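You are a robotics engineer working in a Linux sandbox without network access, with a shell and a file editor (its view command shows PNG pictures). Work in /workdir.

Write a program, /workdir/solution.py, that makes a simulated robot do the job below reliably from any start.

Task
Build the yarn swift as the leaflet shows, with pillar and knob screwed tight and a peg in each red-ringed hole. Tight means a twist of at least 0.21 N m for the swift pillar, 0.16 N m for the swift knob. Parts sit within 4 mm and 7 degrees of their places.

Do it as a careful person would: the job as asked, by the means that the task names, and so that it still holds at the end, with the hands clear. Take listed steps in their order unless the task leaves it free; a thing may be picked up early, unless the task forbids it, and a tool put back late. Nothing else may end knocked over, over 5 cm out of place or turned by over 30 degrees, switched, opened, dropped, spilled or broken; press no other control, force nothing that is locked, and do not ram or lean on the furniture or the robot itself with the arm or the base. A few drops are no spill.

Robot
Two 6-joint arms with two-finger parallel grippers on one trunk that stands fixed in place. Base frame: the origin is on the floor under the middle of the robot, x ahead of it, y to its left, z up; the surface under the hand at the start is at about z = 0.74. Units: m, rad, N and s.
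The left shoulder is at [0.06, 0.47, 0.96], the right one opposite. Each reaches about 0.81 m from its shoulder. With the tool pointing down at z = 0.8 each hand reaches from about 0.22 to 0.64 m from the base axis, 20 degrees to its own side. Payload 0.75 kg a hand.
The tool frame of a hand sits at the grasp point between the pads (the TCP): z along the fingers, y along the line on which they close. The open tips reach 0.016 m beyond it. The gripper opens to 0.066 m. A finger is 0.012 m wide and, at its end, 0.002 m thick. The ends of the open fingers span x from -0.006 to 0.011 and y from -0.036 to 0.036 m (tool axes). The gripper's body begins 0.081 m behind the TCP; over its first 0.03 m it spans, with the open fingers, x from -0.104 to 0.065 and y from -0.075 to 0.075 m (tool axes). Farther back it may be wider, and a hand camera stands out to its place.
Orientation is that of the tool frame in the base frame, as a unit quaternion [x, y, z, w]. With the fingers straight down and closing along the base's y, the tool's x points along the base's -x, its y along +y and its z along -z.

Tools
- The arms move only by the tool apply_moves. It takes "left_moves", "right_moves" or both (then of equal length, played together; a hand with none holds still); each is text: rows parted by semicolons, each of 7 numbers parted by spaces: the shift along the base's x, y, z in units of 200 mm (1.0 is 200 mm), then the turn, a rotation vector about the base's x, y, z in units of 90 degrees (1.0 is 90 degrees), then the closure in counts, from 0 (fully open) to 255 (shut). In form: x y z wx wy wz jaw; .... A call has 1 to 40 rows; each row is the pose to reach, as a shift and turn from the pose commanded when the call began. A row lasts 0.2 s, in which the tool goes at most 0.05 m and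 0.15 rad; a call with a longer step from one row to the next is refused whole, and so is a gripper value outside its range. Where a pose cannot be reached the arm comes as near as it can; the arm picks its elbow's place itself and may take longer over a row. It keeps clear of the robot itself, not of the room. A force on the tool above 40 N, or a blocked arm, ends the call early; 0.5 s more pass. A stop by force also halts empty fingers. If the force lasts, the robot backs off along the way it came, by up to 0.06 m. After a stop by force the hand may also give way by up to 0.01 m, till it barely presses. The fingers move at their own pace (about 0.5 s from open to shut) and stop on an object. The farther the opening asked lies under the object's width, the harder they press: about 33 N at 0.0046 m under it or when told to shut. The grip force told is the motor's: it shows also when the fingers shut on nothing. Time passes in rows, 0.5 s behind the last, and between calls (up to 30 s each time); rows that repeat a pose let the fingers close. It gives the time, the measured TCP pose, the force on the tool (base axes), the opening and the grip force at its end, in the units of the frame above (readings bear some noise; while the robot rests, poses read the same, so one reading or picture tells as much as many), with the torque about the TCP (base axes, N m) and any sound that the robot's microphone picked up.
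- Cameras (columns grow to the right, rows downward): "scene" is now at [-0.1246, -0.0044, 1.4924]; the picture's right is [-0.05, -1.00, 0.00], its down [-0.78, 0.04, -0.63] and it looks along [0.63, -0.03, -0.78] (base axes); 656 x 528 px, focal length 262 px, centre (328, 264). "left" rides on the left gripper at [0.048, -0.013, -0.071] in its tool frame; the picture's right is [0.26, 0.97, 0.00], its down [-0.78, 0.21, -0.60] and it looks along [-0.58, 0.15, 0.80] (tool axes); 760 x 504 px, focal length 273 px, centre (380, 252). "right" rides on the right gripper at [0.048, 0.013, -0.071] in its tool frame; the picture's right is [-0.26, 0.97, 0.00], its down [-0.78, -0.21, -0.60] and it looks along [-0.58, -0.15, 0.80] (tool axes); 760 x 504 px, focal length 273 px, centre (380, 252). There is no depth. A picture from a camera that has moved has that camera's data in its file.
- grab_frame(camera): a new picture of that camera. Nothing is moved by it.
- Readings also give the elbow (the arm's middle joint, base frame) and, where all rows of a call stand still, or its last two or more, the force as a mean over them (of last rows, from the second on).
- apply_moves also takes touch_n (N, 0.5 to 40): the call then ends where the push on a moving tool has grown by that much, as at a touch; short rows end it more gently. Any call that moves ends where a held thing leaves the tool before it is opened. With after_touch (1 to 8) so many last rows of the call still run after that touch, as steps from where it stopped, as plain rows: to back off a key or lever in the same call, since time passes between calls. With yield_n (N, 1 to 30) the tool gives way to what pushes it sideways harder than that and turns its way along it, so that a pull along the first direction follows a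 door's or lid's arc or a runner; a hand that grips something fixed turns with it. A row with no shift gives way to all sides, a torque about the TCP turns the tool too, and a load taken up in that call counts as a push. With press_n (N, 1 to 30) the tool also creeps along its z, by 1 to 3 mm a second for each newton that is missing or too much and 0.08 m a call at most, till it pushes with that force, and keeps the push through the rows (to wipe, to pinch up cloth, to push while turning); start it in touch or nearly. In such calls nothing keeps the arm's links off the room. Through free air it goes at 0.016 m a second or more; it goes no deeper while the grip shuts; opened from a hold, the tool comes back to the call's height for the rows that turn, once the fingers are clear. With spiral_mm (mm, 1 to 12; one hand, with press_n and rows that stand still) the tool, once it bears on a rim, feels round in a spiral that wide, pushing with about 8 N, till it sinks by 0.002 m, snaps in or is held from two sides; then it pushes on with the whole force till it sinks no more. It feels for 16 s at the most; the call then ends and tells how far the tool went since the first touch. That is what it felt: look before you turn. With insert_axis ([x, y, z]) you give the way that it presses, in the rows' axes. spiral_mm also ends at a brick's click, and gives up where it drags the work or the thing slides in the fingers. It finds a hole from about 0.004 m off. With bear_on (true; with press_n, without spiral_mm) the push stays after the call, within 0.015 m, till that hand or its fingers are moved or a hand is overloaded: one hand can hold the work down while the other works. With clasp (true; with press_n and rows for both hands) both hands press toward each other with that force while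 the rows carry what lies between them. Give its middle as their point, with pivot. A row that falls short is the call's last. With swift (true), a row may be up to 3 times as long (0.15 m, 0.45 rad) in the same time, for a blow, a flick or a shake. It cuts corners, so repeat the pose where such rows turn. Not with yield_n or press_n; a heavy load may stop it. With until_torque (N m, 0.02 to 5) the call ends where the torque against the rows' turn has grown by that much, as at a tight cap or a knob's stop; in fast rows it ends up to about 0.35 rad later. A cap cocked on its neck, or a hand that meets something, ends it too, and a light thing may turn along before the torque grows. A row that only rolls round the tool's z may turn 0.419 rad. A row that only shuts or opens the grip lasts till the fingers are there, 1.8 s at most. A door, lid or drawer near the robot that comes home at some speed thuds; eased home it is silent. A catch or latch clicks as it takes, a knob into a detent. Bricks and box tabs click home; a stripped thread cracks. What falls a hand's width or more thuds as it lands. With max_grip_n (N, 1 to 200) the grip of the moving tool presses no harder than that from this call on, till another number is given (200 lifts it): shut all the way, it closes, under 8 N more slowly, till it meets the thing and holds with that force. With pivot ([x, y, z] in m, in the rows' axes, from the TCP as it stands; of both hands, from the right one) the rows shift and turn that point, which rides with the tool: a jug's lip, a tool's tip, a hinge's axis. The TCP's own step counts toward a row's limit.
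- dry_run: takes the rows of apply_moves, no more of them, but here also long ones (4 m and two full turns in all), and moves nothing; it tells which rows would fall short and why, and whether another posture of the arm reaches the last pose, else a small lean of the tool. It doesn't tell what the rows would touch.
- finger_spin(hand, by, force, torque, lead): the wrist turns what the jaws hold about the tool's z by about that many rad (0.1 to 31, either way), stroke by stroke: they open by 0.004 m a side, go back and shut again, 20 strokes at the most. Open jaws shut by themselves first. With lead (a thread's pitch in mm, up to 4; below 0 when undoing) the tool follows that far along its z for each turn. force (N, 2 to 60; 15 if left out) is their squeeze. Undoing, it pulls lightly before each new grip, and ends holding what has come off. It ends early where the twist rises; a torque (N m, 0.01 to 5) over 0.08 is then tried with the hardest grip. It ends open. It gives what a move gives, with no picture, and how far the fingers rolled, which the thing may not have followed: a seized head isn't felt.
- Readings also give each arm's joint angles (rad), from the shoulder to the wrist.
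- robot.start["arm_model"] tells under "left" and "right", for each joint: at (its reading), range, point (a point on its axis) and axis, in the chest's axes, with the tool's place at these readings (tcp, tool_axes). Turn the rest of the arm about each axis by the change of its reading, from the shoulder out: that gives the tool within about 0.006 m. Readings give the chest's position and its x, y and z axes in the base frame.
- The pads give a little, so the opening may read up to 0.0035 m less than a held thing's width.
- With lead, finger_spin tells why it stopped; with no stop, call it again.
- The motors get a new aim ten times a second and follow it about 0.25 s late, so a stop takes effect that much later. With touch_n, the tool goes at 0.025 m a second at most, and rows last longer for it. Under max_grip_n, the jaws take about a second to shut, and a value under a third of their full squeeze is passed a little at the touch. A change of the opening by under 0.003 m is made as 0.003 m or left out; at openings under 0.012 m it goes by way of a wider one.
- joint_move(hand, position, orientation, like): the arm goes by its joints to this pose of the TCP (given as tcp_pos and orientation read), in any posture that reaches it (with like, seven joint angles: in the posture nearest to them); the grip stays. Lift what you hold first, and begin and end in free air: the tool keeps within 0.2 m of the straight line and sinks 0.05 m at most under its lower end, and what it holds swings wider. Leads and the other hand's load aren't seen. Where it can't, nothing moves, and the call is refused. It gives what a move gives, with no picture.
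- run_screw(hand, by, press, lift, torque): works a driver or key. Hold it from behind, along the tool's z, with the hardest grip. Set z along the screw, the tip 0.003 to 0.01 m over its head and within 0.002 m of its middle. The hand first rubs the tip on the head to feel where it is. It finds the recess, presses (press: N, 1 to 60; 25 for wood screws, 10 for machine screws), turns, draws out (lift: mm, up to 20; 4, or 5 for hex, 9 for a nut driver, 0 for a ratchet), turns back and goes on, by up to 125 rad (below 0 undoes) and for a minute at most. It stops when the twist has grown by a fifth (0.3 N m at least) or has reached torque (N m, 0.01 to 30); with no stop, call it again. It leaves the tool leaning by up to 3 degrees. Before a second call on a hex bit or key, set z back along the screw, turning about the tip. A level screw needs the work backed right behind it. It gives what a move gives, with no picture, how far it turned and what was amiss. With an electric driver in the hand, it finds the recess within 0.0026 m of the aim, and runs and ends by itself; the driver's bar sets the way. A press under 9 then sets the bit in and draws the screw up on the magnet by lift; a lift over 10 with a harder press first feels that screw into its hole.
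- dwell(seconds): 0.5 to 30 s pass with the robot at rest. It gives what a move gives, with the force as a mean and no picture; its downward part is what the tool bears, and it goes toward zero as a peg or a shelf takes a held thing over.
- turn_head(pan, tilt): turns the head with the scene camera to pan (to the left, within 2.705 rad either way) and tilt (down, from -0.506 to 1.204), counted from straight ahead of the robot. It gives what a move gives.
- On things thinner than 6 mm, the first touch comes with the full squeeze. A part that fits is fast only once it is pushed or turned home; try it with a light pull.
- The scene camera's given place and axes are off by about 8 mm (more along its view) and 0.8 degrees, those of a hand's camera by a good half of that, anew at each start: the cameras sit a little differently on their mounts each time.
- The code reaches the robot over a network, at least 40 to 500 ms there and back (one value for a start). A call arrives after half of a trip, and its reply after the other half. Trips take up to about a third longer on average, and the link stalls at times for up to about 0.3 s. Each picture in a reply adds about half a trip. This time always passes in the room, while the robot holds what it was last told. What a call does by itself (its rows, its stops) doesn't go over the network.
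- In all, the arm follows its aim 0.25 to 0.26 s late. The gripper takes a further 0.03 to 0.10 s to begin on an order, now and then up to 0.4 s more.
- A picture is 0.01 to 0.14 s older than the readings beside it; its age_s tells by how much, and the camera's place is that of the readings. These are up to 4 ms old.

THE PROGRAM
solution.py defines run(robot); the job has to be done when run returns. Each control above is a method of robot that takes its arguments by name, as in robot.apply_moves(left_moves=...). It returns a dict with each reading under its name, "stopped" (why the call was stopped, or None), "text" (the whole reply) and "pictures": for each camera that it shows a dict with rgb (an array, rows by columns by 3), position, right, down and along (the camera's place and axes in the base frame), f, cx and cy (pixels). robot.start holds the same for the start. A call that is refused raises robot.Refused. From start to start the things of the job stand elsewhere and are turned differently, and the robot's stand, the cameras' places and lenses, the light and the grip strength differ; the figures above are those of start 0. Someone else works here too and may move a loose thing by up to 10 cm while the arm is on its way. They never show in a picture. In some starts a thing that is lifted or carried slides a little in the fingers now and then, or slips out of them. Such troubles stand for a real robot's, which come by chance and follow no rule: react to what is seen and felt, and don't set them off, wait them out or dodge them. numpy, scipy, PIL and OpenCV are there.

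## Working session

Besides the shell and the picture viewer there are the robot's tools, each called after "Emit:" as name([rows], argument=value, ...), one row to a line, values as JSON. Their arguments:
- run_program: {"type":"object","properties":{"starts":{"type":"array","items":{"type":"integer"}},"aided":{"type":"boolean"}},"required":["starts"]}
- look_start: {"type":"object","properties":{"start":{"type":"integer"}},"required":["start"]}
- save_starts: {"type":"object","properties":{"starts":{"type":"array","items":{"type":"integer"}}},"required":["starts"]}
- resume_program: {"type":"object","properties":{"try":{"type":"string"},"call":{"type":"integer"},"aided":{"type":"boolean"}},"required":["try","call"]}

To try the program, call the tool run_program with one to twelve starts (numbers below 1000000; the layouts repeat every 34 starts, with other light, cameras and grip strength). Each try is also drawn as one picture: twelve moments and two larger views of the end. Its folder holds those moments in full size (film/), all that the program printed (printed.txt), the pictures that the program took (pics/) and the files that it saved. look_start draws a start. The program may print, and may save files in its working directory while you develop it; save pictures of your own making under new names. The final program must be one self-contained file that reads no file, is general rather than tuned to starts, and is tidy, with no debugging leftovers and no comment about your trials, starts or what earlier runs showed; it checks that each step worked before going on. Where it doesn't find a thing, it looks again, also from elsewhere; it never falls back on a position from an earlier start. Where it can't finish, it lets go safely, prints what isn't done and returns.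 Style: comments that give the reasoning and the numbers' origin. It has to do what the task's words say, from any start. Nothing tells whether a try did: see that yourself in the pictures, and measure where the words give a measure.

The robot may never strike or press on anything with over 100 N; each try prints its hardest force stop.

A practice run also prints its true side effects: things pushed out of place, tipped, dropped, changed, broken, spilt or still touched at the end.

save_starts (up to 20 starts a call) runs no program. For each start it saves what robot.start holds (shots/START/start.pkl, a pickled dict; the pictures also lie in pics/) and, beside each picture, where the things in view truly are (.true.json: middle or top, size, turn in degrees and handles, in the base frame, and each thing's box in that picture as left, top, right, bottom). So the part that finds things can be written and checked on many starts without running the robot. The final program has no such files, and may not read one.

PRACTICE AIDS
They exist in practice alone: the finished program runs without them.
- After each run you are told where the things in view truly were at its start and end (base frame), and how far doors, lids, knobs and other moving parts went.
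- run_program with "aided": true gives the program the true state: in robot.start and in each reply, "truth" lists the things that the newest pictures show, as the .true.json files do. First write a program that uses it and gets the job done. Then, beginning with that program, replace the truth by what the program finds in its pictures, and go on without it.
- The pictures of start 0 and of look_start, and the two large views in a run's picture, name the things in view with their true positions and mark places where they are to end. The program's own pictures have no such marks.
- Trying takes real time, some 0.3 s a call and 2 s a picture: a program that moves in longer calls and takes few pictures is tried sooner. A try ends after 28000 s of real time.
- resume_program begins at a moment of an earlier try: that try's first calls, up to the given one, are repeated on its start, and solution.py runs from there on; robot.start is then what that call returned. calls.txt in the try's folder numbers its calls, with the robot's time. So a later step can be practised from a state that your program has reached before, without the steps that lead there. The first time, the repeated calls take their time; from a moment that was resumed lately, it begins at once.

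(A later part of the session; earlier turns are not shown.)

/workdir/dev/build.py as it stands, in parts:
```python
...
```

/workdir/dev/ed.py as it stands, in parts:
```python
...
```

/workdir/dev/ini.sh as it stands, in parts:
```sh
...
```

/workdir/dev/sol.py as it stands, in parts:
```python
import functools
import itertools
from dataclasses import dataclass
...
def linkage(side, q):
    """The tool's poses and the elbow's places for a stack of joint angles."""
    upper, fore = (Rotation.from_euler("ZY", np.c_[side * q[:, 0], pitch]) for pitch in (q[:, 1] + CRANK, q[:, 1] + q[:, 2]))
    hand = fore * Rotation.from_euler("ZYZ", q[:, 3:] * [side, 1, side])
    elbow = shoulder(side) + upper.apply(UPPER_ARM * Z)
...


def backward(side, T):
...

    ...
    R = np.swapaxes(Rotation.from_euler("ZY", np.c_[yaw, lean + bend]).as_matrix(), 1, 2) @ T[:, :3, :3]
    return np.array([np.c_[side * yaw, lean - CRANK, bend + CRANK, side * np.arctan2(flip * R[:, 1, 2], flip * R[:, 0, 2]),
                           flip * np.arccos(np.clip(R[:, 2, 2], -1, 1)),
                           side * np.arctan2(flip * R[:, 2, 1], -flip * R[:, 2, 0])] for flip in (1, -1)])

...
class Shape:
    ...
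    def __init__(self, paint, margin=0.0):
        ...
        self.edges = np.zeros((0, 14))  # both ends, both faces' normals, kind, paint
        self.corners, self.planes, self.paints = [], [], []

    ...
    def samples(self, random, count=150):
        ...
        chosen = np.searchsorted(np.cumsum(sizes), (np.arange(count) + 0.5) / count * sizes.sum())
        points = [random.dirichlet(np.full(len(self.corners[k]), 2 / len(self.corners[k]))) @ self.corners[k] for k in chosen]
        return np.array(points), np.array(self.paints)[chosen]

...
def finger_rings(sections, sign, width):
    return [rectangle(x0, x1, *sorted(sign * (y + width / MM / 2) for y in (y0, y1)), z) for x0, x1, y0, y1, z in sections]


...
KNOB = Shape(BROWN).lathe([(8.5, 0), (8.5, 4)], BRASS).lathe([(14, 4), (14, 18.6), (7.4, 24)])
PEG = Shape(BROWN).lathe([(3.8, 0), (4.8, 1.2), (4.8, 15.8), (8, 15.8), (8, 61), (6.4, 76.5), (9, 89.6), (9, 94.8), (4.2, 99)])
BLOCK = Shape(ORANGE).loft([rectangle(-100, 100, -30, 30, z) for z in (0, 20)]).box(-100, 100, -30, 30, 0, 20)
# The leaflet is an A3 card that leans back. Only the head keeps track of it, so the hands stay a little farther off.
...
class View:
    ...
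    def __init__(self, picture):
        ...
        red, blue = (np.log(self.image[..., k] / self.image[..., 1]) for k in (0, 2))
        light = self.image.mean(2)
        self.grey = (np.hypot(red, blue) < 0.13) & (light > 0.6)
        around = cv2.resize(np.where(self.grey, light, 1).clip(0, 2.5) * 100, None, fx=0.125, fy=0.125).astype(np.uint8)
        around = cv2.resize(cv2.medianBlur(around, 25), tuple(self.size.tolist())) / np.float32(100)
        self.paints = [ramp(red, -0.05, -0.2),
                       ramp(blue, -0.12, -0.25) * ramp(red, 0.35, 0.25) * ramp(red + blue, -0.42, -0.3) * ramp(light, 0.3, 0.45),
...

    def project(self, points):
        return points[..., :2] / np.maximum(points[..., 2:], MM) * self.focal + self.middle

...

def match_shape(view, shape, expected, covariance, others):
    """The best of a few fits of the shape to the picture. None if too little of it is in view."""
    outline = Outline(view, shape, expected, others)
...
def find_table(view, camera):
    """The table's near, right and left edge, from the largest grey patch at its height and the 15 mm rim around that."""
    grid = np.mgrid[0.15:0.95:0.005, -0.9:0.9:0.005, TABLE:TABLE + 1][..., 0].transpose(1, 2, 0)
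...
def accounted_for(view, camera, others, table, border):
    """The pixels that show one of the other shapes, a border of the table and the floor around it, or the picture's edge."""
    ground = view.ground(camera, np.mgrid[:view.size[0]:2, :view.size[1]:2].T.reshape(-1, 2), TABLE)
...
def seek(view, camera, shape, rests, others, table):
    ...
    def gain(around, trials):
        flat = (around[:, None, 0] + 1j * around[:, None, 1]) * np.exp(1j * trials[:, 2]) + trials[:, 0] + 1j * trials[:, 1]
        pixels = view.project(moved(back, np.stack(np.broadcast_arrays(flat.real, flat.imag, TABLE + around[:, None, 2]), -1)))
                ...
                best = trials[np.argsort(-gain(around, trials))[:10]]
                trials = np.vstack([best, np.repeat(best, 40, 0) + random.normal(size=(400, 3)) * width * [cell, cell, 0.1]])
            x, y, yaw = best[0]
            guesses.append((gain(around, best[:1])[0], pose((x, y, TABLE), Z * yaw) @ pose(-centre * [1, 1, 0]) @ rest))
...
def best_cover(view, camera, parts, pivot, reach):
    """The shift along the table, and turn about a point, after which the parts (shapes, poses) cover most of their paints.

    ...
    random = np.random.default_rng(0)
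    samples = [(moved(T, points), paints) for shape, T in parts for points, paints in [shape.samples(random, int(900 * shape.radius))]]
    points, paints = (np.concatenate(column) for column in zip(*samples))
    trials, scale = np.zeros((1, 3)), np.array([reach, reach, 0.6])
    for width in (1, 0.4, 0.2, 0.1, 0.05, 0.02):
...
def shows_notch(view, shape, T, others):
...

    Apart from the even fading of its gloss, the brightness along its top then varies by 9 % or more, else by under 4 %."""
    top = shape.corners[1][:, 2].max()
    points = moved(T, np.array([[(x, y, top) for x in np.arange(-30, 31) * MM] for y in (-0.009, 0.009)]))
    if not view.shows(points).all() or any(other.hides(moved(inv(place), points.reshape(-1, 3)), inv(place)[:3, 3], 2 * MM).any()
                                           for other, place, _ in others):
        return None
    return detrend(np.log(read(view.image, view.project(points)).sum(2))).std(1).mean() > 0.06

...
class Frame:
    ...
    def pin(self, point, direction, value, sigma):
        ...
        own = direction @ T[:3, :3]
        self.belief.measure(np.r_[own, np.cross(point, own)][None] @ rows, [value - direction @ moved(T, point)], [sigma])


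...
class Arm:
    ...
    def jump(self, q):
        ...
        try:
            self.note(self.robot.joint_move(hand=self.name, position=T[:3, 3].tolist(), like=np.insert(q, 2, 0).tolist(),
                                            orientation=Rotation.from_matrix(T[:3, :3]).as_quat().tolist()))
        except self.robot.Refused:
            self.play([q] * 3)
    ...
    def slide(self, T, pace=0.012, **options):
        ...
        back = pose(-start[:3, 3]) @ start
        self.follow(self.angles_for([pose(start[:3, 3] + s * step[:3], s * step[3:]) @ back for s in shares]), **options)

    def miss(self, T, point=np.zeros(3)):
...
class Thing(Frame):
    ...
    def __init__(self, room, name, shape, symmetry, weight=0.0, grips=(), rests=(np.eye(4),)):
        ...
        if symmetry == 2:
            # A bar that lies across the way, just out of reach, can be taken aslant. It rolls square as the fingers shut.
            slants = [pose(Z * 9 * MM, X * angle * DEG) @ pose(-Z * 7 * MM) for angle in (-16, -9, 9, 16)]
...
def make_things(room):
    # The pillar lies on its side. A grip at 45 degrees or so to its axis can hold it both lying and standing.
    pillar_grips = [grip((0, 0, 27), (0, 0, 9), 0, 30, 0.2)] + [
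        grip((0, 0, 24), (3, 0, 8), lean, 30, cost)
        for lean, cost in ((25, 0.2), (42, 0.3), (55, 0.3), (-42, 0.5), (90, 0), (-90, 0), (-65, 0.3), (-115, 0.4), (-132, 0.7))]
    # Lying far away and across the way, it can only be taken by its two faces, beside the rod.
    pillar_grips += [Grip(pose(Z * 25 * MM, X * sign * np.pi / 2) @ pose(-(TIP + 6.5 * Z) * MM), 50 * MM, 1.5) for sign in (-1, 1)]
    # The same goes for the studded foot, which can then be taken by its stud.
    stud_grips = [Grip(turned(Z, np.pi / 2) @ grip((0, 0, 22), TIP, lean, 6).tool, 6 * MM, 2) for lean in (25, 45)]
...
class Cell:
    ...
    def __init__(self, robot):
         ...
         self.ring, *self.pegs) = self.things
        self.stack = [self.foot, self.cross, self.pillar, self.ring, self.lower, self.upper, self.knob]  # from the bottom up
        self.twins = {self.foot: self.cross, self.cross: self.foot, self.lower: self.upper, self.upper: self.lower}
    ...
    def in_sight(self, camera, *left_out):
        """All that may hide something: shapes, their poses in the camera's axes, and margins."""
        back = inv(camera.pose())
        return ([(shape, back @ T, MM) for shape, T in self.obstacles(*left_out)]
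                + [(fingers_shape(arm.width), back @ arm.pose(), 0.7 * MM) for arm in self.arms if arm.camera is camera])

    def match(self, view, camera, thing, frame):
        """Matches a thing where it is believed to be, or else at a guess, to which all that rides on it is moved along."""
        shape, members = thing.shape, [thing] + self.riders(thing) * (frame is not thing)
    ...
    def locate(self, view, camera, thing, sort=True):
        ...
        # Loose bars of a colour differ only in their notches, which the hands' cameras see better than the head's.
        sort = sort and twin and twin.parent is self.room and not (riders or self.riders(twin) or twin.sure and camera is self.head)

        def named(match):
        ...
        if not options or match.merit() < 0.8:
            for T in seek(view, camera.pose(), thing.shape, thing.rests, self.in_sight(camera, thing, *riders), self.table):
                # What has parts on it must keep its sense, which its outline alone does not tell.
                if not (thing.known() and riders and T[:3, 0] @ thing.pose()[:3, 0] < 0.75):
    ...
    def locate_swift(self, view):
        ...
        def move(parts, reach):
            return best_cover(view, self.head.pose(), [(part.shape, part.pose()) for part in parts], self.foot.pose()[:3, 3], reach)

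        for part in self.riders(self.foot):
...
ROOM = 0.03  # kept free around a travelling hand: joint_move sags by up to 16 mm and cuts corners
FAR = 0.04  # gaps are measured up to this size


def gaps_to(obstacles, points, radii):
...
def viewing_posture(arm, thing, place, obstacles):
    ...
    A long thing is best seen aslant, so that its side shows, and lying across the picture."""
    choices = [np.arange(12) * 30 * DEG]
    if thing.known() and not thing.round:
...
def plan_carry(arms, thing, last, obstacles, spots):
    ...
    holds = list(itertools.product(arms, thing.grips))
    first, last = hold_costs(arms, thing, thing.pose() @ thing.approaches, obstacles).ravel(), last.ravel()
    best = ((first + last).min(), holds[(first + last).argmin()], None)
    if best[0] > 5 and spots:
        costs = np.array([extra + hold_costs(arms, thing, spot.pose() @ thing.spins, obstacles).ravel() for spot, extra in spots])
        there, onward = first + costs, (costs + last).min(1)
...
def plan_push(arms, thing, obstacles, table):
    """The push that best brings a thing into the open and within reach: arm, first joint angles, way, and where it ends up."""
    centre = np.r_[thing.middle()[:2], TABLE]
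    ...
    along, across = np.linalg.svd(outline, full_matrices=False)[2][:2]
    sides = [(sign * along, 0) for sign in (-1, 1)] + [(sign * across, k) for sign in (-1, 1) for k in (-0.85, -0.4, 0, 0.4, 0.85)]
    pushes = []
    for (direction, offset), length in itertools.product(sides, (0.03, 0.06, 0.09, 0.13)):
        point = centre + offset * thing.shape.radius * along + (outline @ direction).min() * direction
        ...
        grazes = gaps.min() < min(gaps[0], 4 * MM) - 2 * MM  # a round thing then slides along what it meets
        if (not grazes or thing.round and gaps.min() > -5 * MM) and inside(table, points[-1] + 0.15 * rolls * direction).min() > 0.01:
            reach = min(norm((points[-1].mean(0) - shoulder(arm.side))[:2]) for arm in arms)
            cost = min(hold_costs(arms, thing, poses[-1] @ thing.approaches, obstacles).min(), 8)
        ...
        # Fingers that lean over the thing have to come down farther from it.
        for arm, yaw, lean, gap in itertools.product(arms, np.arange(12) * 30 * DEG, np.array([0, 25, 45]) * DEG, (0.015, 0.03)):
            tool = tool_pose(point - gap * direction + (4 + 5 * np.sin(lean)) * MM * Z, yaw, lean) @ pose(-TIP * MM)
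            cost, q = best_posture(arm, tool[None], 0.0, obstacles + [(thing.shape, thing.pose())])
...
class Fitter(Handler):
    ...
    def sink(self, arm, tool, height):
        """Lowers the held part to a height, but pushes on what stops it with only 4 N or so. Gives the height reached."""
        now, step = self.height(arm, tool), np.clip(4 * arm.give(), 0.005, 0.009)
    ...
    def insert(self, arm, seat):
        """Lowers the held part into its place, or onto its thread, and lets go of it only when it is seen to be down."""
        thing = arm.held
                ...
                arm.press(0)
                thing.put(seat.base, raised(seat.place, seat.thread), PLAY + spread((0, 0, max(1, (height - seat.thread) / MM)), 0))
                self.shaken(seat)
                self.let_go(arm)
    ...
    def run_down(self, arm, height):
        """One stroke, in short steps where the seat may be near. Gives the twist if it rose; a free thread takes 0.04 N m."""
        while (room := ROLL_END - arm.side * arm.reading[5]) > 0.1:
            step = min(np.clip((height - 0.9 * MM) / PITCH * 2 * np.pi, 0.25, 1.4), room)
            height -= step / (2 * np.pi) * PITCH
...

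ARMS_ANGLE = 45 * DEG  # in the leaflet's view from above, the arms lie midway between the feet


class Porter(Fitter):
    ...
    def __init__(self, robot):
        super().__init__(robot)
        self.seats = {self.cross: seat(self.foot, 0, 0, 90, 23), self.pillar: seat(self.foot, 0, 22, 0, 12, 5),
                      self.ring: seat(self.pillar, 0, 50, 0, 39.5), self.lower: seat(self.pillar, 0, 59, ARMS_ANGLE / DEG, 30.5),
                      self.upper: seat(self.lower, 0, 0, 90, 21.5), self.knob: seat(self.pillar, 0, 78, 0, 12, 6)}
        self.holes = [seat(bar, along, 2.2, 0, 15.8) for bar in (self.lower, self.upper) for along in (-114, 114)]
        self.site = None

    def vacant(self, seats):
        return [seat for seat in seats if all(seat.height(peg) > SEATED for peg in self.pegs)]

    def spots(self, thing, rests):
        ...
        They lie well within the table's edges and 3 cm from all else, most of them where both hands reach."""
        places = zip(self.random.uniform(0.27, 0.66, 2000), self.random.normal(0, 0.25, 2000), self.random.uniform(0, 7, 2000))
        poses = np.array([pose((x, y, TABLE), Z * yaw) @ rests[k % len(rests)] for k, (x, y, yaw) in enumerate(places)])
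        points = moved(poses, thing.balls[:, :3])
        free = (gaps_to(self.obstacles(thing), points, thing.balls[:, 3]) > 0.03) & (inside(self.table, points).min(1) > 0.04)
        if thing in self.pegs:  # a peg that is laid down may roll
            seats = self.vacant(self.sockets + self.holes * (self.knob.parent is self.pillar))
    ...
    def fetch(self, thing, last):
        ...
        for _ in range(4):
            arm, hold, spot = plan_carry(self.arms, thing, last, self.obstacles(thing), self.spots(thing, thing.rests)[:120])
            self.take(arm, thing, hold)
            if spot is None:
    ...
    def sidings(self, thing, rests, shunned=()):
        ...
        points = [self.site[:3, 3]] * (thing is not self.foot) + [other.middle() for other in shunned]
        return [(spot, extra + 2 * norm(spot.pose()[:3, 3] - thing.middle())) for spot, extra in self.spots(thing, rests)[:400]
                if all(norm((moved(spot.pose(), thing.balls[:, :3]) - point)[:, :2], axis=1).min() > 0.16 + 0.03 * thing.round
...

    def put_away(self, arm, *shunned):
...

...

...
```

```bash
cd /workdir/dev; cat > tidy1.py <<'E'
from ed import sub, between
sub('10','import functools\n','''"""Builds the yarn swift of the leaflet: feet, pillar, ring, two arms, knob and four pegs.

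The arms are soft and read their pose only to some millimetres and degrees, while the parts fit with a millimetre of
play. So every part is known by a model of its edges, which is matched with the cameras' pictures, and one Kalman
filter keeps the errors of joints and cameras together with the poses of the parts. A hand looks as it comes down, both
to take a part and to set it, and each step ends with a look at the result. A step that fails is tried again from a
fresh look at the table.
"""
import functools
''')
sub('10','''    upper, fore = (Rotation.from_euler("ZY", np.c_[side * q[:, 0], pitch]) for pitch in (q[:, 1] + CRANK, q[:, 1] + q[:, 2]))
''','''    upper = Rotation.from_euler("ZY", np.c_[side * q[:, 0], q[:, 1] + CRANK])
    fore = Rotation.from_euler("ZY", np.c_[side * q[:, 0], q[:, 1] + q[:, 2]])
''')
sub('10','''bend + CRANK, side * np.arctan2(flip * R[:, 1, 2], flip * R[:, 0, 2]),
''','''bend + CRANK,
                           side * np.arctan2(flip * R[:, 1, 2], flip * R[:, 0, 2]),
''')
sub('20','''        points = [random.dirichlet(np.full(len(self.corners[k]), 2 / len(self.corners[k]))) @ self.corners[k] for k in chosen]
''','''        solids = [self.corners[k] for k in chosen]
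        points = [random.dirichlet(np.full(len(corners), 2 / len(corners))) @ corners for corners in solids]
''')
sub('20','''for y in (y0, y1)), z) for x0, x1, y0, y1, z in sections]''','''for y in (y0, y1)), z)
            for x0, x1, y0, y1, z in sections]''')
sub('20','''(8, 61), (6.4, 76.5), (9, 89.6)''','''(8, 61), (6.4, 76.5),
                          (9, 89.6)''')
between('30','        self.paints = [ramp(red, -0.05','\n    def project','''        # Red and blue are logarithms of their ratio to green, and light is relative to the table. The limits lie
        # between what a paint shows in sun and shade and what the paints most like it show.
        tone, colour = red + blue, np.hypot(red, blue)
        self.paints = {
            GREEN: ramp(red, -0.05, -0.2),
            PALE: ramp(blue, -0.12, -0.25) * ramp(red, 0.35, 0.25) * ramp(tone, -0.42, -0.3) * ramp(light, 0.3, 0.45),
            BROWN: ramp(red, 0.13, 0.28) * ramp(tone, -0.17, 0.0) * ramp(light, 0.95, 0.65),
            BRASS: ramp(tone, -0.15, -0.35),
            WHITE: ramp(colour, 0.2, 0.1) * ramp(light / around, 1.05, 1.25),
            ORANGE: ramp(red, 0.1, 0.2) * ramp(blue, -0.15, -0.28) * ramp(light, 0.15, 0.3),
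            BLACK: ramp(light, 0.45, 0.3) * ramp(colour, 0.35, 0.2)}
''')
sub('30','''        light = self.image.mean(2)
        self.grey = (np.hypot(red, blue) < 0.13) & (light > 0.6)
''','''        light, tone, colour = self.image.mean(2), red + blue, np.hypot(red, blue)
        self.grey = (colour < 0.13) & (light > 0.6)
''')
sub('30','''        tone, colour = red + blue, np.hypot(red, blue)
        self.paints''','''        self.paints''')
sub('30','''"""The table's near, right and left edge, from the largest grey patch at its height and the 15 mm rim around that."""''','''"""The table's near, right and left edge, from the largest grey patch at its height and the 15 mm rim around it."""''')
sub('30','''"""The pixels that show one of the other shapes, a border of the table and the floor around it, or the picture's edge."""''','''"""The pixels that show another shape, a border of the table and the floor around it, or the picture's edge."""''')
between('30','        flat = (around[:, None, 0]','        u, v = ','''        flat = (around[:, :1] + 1j * around[:, 1:2]) * np.exp(1j * trials[:, 2]) + trials[:, 0] + 1j * trials[:, 1]
        placed = np.stack(np.broadcast_arrays(flat.real, flat.imag, TABLE + around[:, 2:]), -1)
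        pixels = view.project(moved(back, placed))
''')
sub('30','''                trials = np.vstack([best, np.repeat(best, 40, 0) + random.normal(size=(400, 3)) * width * [cell, cell, 0.1]])
''','''                scatter = random.normal(size=(400, 3)) * width * [cell, cell, 0.1]
                trials = np.vstack([best, np.repeat(best, 40, 0) + scatter])
''')
sub('30','''"""The shift along the table, and turn about a point, after which the parts (shapes, poses) cover most of their paints.''','''"""The shift along the table and turn about a point after which the parts (shapes, poses) cover most paint.''')
between('30','    samples = [(moved(T, points), paints)','    trials, scale = ','''    samples = [shape.samples(random, int(900 * shape.radius)) for shape, _ in parts]
    points = np.concatenate([moved(T, own) for (_, T), (own, _) in zip(parts, samples)])
    paints = np.concatenate([own for _, own in samples])
''')
sub('30','''    Apart from the even fading of its gloss, the brightness along its top then varies by 9 % or more, else by under 4 %."""''','''    Apart from the even fading of its gloss, the brightness along its top varies by 9 % or more if so, and by
    under 4 % if not."""''')
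between('30','    if not view.shows(points).all() or any(','    return detrend','''    hidden = any(other.hides(moved(inv(place), np.vstack(points)), inv(place)[:3, 3], 2 * MM).any()
                 for other, place, _ in others)
    if hidden or not view.shows(points).all():
        return None
''')
sub('30','''        self.belief.measure(np.r_[own, np.cross(point, own)][None] @ rows, [value - direction @ moved(T, point)], [sigma])
''','''        row = np.r_[own, np.cross(point, own)] @ rows
        self.belief.measure(row[None], [value - direction @ moved(T, point)], [sigma])
''')
sub('40','''position=T[:3, 3].tolist(), like=np.insert(q, 2, 0).tolist(),
                                            orientation=Rotation.from_matrix(T[:3, :3]).as_quat().tolist()))''','''position=T[:3, 3].tolist(),
                                            orientation=Rotation.from_matrix(T[:3, :3]).as_quat().tolist(),
                                            like=np.insert(q, 2, 0).tolist()))''')
sub('40','''        self.follow(self.angles_for([pose(start[:3, 3] + s * step[:3], s * step[3:]) @ back for s in shares]), **options)
''','''        poses = [pose(start[:3, 3] + share * step[:3], share * step[3:]) @ back for share in shares]
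        self.follow(self.angles_for(poses), **options)
''')
sub('45','''            # A bar that lies across the way, just out of reach, can be taken aslant. It rolls square as the fingers shut.''','''            # A bar that lies across the way, just out of reach, can be taken aslant. It rolls square in the grip.''')
between('45','    pillar_grips = [grip((0, 0, 27)','    # Lying far','''    leans = {25: 0.2, 42: 0.3, 55: 0.3, -42: 0.5, 90: 0, -90: 0, -65: 0.3, -115: 0.4, -132: 0.7}  # and their costs
    pillar_grips = [grip((0, 0, 27), (0, 0, 9), 0, 30, 0.2)]
    pillar_grips += [grip((0, 0, 24), (3, 0, 8), lean, 30, cost) for lean, cost in leans.items()]
''')
sub('45','''50 * MM, 1.5) for sign in (-1, 1)]''','''50 * MM, 1.5)
                     for sign in (-1, 1)]''')
sub('50','''        self.stack = [self.foot, self.cross, self.pillar, self.ring, self.lower, self.upper, self.knob]  # from the bottom up''','''        self.stack = [self.foot, self.cross, self.pillar, self.ring, self.lower, self.upper, self.knob]  # upward''')
between('50','        back = inv(camera.pose())\n        return ([(shape','\n    def match','''        back = inv(camera.pose())
        fingers = [(fingers_shape(arm.width), back @ arm.pose(), 0.7 * MM) for arm in self.arms if arm.camera is camera]
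        return [(shape, back @ T, MM) for shape, T in self.obstacles(*left_out)] + fingers
''')
sub('50','''"""Matches a thing where it is believed to be, or else at a guess, to which all that rides on it is moved along."""''','''"""Matches a thing where it is believed to be, or at a guess, to which all that rides on it is moved along."""''')
sub('50','''        sort = sort and twin and twin.parent is self.room and not (riders or self.riders(twin) or twin.sure and camera is self.head)
''','''        loose = twin and twin.parent is self.room and not riders and not self.riders(twin)
        sort = sort and loose and not (twin.sure and camera is self.head)
''')
sub('50','''            for T in seek(view, camera.pose(), thing.shape, thing.rests, self.in_sight(camera, thing, *riders), self.table):
''','''            others = self.in_sight(camera, thing, *riders)
            for T in seek(view, camera.pose(), thing.shape, thing.rests, others, self.table):
''')
sub('50','''            return best_cover(view, self.head.pose(), [(part.shape, part.pose()) for part in parts], self.foot.pose()[:3, 3], reach)
''','''            placed = [(part.shape, part.pose()) for part in parts]
            return best_cover(view, self.head.pose(), placed, self.foot.pose()[:3, 3], reach)
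''')
sub('60','''obstacles).ravel() for spot, extra in spots])''','''obstacles).ravel()
                          for spot, extra in spots])''')
sub('60','''"""The push that best brings a thing into the open and within reach: arm, first joint angles, way, and where it ends up."""''','''"""The push that best brings a thing into the open and within reach.

    Gives the arm, its first joint angles, the way, and the pose in which the thing ends up."""''')
sub('60','''    sides = [(sign * along, 0) for sign in (-1, 1)] + [(sign * across, k) for sign in (-1, 1) for k in (-0.85, -0.4, 0, 0.4, 0.85)]
''','''    sides = [(sign * along, 0) for sign in (-1, 1)]
    sides += [(sign * across, offset) for sign in (-1, 1) for offset in (-0.85, -0.4, 0, 0.4, 0.85)]
''')
sub('60','''        if (not grazes or thing.round and gaps.min() > -5 * MM) and inside(table, points[-1] + 0.15 * rolls * direction).min() > 0.01:
''','''        stays_on = inside(table, points[-1] + 0.15 * rolls * direction).min() > 0.01
        if stays_on and (not grazes or thing.round and gaps.min() > -5 * MM):
''')
sub('60','''        for arm, yaw, lean, gap in itertools.product(arms, np.arange(12) * 30 * DEG, np.array([0, 25, 45]) * DEG, (0.015, 0.03)):
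''','''        for arm, yaw, lean, gap in itertools.product(arms, YAWS, np.array([0, 25, 45]) * DEG, (0.015, 0.03)):
''')
sub('60','''    choices = [np.arange(12) * 30 * DEG]''','''    choices = [YAWS]''')
sub('60','''FAR = 0.04  # gaps are measured up to this size
''','''FAR = 0.04  # gaps are measured up to this size
YAWS = np.arange(12) * 30 * DEG
''')
sub('75','''"""Lowers the held part to a height, but pushes on what stops it with only 4 N or so. Gives the height reached."""''','''"""Lowers the held part to a height, pushing with only 4 N or so on what stops it. Gives the height reached."""''')
sub('75','''"""Lowers the held part into its place, or onto its thread, and lets go of it only when it is seen to be down."""''','''"""Lowers the held part into its place or onto its thread, and lets go only when it is seen to be down."""''')
sub('75','''                thing.put(seat.base, raised(seat.place, seat.thread), PLAY + spread((0, 0, max(1, (height - seat.thread) / MM)), 0))
''','''                drop = max(1, (height - seat.thread) / MM)
                thing.put(seat.base, raised(seat.place, seat.thread), PLAY + spread((0, 0, drop), 0))
''')
sub('75','''"""One stroke, in short steps where the seat may be near. Gives the twist if it rose; a free thread takes 0.04 N m."""''','''"""One stroke, in short steps where the seat may be near.

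        Gives the twist if it rose well above the 0.04 N m that a free thread takes."""''')
between('80','        self.seats = {self.cross','        self.holes = ','''        self.seats = {self.cross: seat(self.foot, 0, 0, 90, 23),
                      self.pillar: seat(self.foot, 0, 22, 0, 12, 5),
                      self.ring: seat(self.pillar, 0, 50, 0, 39.5),
                      self.lower: seat(self.pillar, 0, 59, ARMS_ANGLE / DEG, 30.5),
                      self.upper: seat(self.lower, 0, 0, 90, 21.5),
                      self.knob: seat(self.pillar, 0, 78, 0, 12, 6)}
        # The red rings are around the middle one of the three holes in each half of an arm.
''')
sub('80','''        places = zip(self.random.uniform(0.27, 0.66, 2000), self.random.normal(0, 0.25, 2000), self.random.uniform(0, 7, 2000))
''','''        random, count = self.random, 2000
        places = zip(random.uniform(0.27, 0.66, count), random.normal(0, 0.25, count), random.uniform(0, 7, count))
''')
sub('80','''        free = (gaps_to(self.obstacles(thing), points, thing.balls[:, 3]) > 0.03) & (inside(self.table, points).min(1) > 0.04)
''','''        free = gaps_to(self.obstacles(thing), points, thing.balls[:, 3]) > 0.03
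        free &= inside(self.table, points).min(1) > 0.04
''')
sub('80','''            arm, hold, spot = plan_carry(self.arms, thing, last, self.obstacles(thing), self.spots(thing, thing.rests)[:120])
''','''            spots = self.spots(thing, thing.rests)[:120]
            arm, hold, spot = plan_carry(self.arms, thing, last, self.obstacles(thing), spots)
''')
between('80','        return [(spot, extra + 2 * norm(spot.pose()','\n    def put_away','''
        def clear(spot):
            outline = moved(spot.pose(), thing.balls[:, :3])
            return all(norm((outline - point)[:, :2], axis=1).min() > SWEEP + 0.03 * thing.round for point in points)

        return [(spot, extra + 2 * norm(spot.pose()[:3, 3] - thing.middle()))
                for spot, extra in self.spots(thing, rests)[:400] if clear(spot)]
''')
sub('80','''the arms lie midway between the feet
''','''the arms lie midway between the feet
SWEEP = 0.16  # half of an arm's length
''')
sub('80','''"""Gets rid of the held thing. If it has slid too far in the fingers to be set down squarely, it is lowered as it is."""''','''"""Gets rid of the held thing. If it has slid too far to be set down squarely, it is lowered as it is."""''')
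sub('80','''LEEWAY)) for spot, extra in self.sidings(thing, thing.rests, shunned)[:60]]''','''LEEWAY))
                 for spot, extra in self.sidings(thing, thing.rests, shunned)[:60]]''')
sub('80','''            handles += [(bar, grip((110, 0, 7), TIP, lean, 30)) for bar in (self.lower, self.upper) for lean in (0, -25, 25)
                        if self.lower.carries(bar)]''','''            handles += [(bar, grip((110, 0, 7), TIP, lean, 30))
                        for bar in (self.lower, self.upper) for lean in (0, -25, 25) if self.lower.carries(bar)]''')
sub('80','''            arm.follow(arm.angles_for([self.swing(share * turn) @ arm.pose() for share in np.linspace(0.1, 1, 10)]), learn=False)
''','''            arc = [self.swing(share * turn) @ arm.pose() for share in np.linspace(0.1, 1, 10)]
            arm.follow(arm.angles_for(arc), learn=False)
''')
sub('80','''"""Frees the way to a thing with the least effort: clears away loose parts beside it, or turns the arms aside."""''','''"""Frees a thing with the least effort: clears away loose parts, turns the arms aside, or else pushes it."""''')
sub('80','''        groups = [group for count in range(5) for group in itertools.combinations(sorted(loose, key=efforts.get), count)]
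''','''        loose.sort(key=efforts.get)
        groups = [group for count in range(5) for group in itertools.combinations(loose, count)]
''')
sub('80','''"""For each site of the swift, whether a loose part lies where the feet go. The knob has to stay clear of the arms too."""''','''"""For each site of the swift, whether a loose part lies where the feet go, or the knob under the arms."""''')
sub('80','''thing.approaches, []) for thing in self.things if thing.grips}''','''thing.approaches, [])
                 for thing in self.things if thing.grips}''')
sub('80','''self.on_foot(seat))) for thing, seat in self.seats.items())''','''self.on_foot(seat)))
                         for thing, seat in self.seats.items())''')
sub('80','''"""Either hand may set the part on its thread, however it holds it. The hand that can stand upright there screws."""''','''"""Either hand may set the part on its thread in any grip. The one that can stand upright there screws."""''')
E
python3 tidy1.py; python3 build.py; cd ..; awk 'length>120 {print substr(FILENAME,5,2)":"FNR": "$0}' src/*.py; python3 -c "import ast;ast.parse(open('dev/sol.py').read())"; grep -n "paints\b" dev/*.py | grep -v "^dev/sol" | head -20; cat dev/mc.sh; sed -n 1,80p dev/mc.py
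```

```text
dev/fake.py:60:            for k,p in zip(t.shape.corners,t.shape.paints): cv2.fillConvexPoly(im,cv2.convexHull(P(moved(t.pose(),k))),[(60,110,30),(130,200,230),(30,40,110),(0,190,220),(255,160,160),(60,140,220)][p],cv2.LINE_AA)
dev/t10.py:18:D=[cv2.GaussianBlur(v.paints[BLACK],(0,0),.5) for v in V]
dev/t15.py:8:    ims.append(np.dstack([(255*v.paints[k]).astype(np.uint8) for k in (PALE,BROWN,ORANGE)]))
dev/t25.py:6:    P=[read(p.astype(np.float32),px) for p in v.paints]
dev/t26.py:5:    m=cv2.erode((v.paints[PALE]>.8).astype(np.uint8),np.ones((3,3)))>0
dev/t37.py:25:                o=O(); o.pixels=q; o.normals=n; o.paints=np.full(len(q),t.shape.paint); o.rim=np.full(len(q),rim)
dev/tidy1.py:28:between('30','        self.paints = [ramp(red, -0.05','\n    def project','''        # Red and blue are logarithms of their ratio to green, and light is relative to the table. The limits lie
dev/tidy1.py:29:        # between what a paint shows in sun and shade and what the paints most like it show.
dev/tidy1.py:31:        self.paints = {
dev/tidy1.py:46:        self.paints''','''        self.paints''')
dev/tidy1.py:57:sub('30','''"""The shift along the table, and turn about a point, after which the parts (shapes, poses) cover most of their paints.''','''"""The shift along the table and turn about a point after which the parts (shapes, poses) cover most paint.''')
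dev/tidy1.py:58:between('30','    samples = [(moved(T, points), paints)','    trials, scale = ','''    samples = [shape.samples(random, int(900 * shape.radius)) for shape, _ in parts]
dev/tidy1.py:60:    paints = np.concatenate([own for _, own in samples])
cd /workdir; python3 dev/build.py; cd dev; export OMP_NUM_THREADS=1
echo $@ | xargs -n1 -P2 python3 mc.py > m0.txt 2>&1; sort -n m0.txt > m1.txt
python3 - <<'P'
from dv import *
bad=[l.split()[0] for l in open('m1.txt') if '**' in l]; print('bad',bad)
if bad: sheet([cv2.imread('fk/%s.png'%n) for n in bad[:16]],4)
P
"""planning only, with shaken layouts, drift and drops"""
from fake import *
import io,contextlib
PD=float(os.environ.get('PD',.08))
def free(c,t,T,gap=.002):
    P=moved(T,t.balls[:,:3])[None]
    return gaps_to(c.obstacles(t,*c.riders(t)),P,t.balls[:,3])[0]>gap and inside(c.table,P).min()>.01
def shift(c,t,xy,yaw,gap=.002):
    T0=t.pose(); T=pose(np.r_[T0[:2,3]+xy,0],Z*yaw)@pose(-np.r_[T0[:2,3],0])@T0
    if free(c,t,T,gap): t.put(c.room,T,ON_TABLE+1e-4); return True
take0,put0,ins0,scr0,slide0=Builder.take,Builder.put_down,Builder.insert,Builder.screw_home,Arm.slide
def take(s,arm,t,hold):
    p0=t.middle(); take0(s,arm,t,hold); r=s.rng
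    if r.random()<PD:
        goal=s.site[:3,3] if s.site is not None else p0
        for _ in range(200):
            p=p0+(goal-p0)*r.random()**2+r.normal(0,.03 if t.round else .012,3); p[2]=TABLE
            rest=t.rests[0]; yaw=r.uniform(0,7) if t.round else heading(t.pose()[:3,0])+r.normal(0,.2)
            T=pose(p,Z*yaw)@rest; T=pose(np.r_[p[:2]-moved(T,t.shape.centre)[:2],0])@T
            if free(s,t,T):
                arm.held=None; t.put(s.room,T,ON_TABLE+1e-4); s.notes.append('DROP'); raise Trouble('drop')
def put_down(s,arm,T):
    t=arm.held; put0(s,arm,T); t.put(s.room,pose(np.r_[t.pose()[:2,3]-T[:2,3],0])@pose(T[:3,3],Z*0)@(lambda A:pose(-A[:3,3])@A)(t.pose()),ON_TABLE+1e-4); shift(s,t,s.rng.normal(0,.003,2),s.rng.normal(0,.03))
def screw_home(s,arm,t,*a):
    scr0(s,arm,t,*a); shift(s,s.foot,s.rng.normal(0,.007,2),s.rng.normal(0,.1))
    if t is s.knob and s.rng.random()<.5: s.lower.rest=s.lower.rest@turned(Z,s.rng.normal(-.2,.3))
def free_hands(s):
    for arm in s.arms:
        if arm.pose()[2,3]<TABLE+.18: arm.slide(raised(arm.pose(),.06),learn=False)
        if arm.held: arm.hold.cost+=.5; s.put_away(arm)
turn0=Builder.turn_arms
Fake.take,Fake.put_down,Fake.screw_home,Fake.free_hands=take,put_down,screw_home,free_hands
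Fake.start_afresh=lambda s:None
def make(seed):
    c=setup(seed%34); c.rng=r=np.random.default_rng(seed); common=r.normal(0,.008,2)
    loose=[t for t in c.things if t.parent is c.room and t.known()]
    for t in loose:
        T=pose(np.r_[common,0])@t.pose(); t.put(c.room,T,ON_TABLE+1e-4)
    for t in loose:
        if t is not c.leaflet: shift(c,t,r.normal(0,.004,2),r.normal(0,.03))
    if r.random()<.5:
        t=r.choice([t for t in loose if t.grips])
        for _ in range(30):
            a=r.uniform(0,7)
            if shift(c,t,r.uniform(.04,.1)*np.array([np.cos(a),np.sin(a)]),r.normal(0,.3),.015): c.notes.append('moved:'+hook.SHORT(t)); break
    return c
def go(seed):
    c=make(seed); t0=time.time(); ok=True; im0=plot(c,str(seed))
    for name,step in c.steps():
        out=io.StringIO()
        with contextlib.redirect_stdout(out): ok=c.attempt(step)
        tr=[l[9:] for l in out.getvalue().splitlines() if 'drop' not in l]
        if tr: c.notes.append('{%dx %s}'%(len(tr),' / '.join(dict.fromkeys(tr)).replace('no hand can take the ','').replace(' where it has to go.','')))
        if not ok: c.notes.append('** '+name); break
    if not ok:
        os.makedirs('fk',exist_ok=True); cv2.imwrite('fk/%d.png'%seed,plot(c,str(seed)+' '+' '.join(c.notes[-2:]))); c.robot=None
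        for a in c.arms: a.robot=None
        pickle.dump(c,open('fk/%d.pkl'%seed,'wb'))
    print(seed,'%.0fs'%(time.time()-t0),'hub',np.round(c.foot.pose()[:2,3],2),' '.join(c.notes),flush=True); return c
if __name__=='__main__':
    for n in map(int,sys.argv[1:]): go(n)
```

```bash
cd /workdir/dev; export OMP_NUM_THREADS=1; python3 - <<'E'
from ed import sub
sub('80','''                return True
            except Trouble as trouble:
''','''                return True
            except Exception as trouble:  # after a refused call or a failed fit, too, the hands have to be freed
''')
sub('80','''                return self.park(*self.arms)
            except Trouble as trouble:
''','''                return self.park(*self.arms)
            except Exception as trouble:
''')
E
cd ..; mv src src_new; cp -r src_bak4 src; cd dev; PD=0.15 bash mc.sh 3 9 22 23 57 64 >/dev/null; cut -d' ' -f1,3- m1.txt > ma.txt; cd ..; rm -r src; mv src_new src; cd dev; PD=0.15 bash mc.sh 3 9 22 23 57 64; cut -d' ' -f1,3- m1.txt > mb.txt; diff ma.txt mb.txt && echo same; cat mb.txt; bash ini.sh i5.txt >/dev/null 2>&1; diff i4.txt i5.txt && echo ini same
```

```text
bad []
same
3 hub [ 0.46 -0.1 ] moved:cross Rknob+0 DROP Rknob+0 Rfoot+0~8 Rcross+0 Lpillar-42 Lp4+55 Lp3+55 Lp2+55 DROP Lring+35 Rlower+0 Rupper+0 Rknob+0 Rupper+0 Lp3-90 Rp3+25 Lp2+55 Lp4+55 DROP Lp4-55 DROP Lp1+25 Rp3+25 Lp4-55 Rp3+25
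9 hub [0.38 0.01] Rlower+0 Lfoot+0 Rcross+0 DROP Rcross+0 Lpillar+55 Lring+0 Rlower+0 Rupper+0 Lknob+0 Lp4+40 Lp1+25 Lp2+25 Lp3+25 DROP PUSHp3 Lp3-90 DROP PUSHp3 Lp3-90
22 hub [ 0.52 -0.11] ?lower ?upper Rupper+20 Rfoot+0 Rcross+20 Rpillar+999(3.1) Rpillar+55 Rring+35 Rlower+0 Rupper+0 Lknob+50 Lp3+25 Rp3+25 Lp4+55 Lp1+55 Lp2+25
23 hub [ 0.39 -0.06] Llower+0 Rfoot+0 Rcross+0 Lpillar+55 Lring+20 Llower+20 Rupper+0 Lknob+35 Rlower+0 Rlower+0 Lp1+55 Lp2+25 Lp4+25 Lp3+25
57 hub [ 0.4  -0.06] moved:foot Llower+0 Rfoot-25 Rcross+0 Lpillar+55 Lring+20 Llower-25 Rupper+0 Lknob+35 Lp4+55 Lp3+40 Lp1+25 Lp2+25
64 hub [ 0.4 -0.1] moved:upper Rcross+0 Lpillar-42 Rring+0 Rlower+0 Rupper+0 Lknob+35 Rp1+55(2.6) Lp2+40 Lp3+25 Lp4+25
ini same
```

```bash
cd /workdir; rm -rf runs/03[4-8]*/st; python3 dev/mk.py; cp -r src src_040; wc -l solution.py
```

```text
2139 solution.py
```

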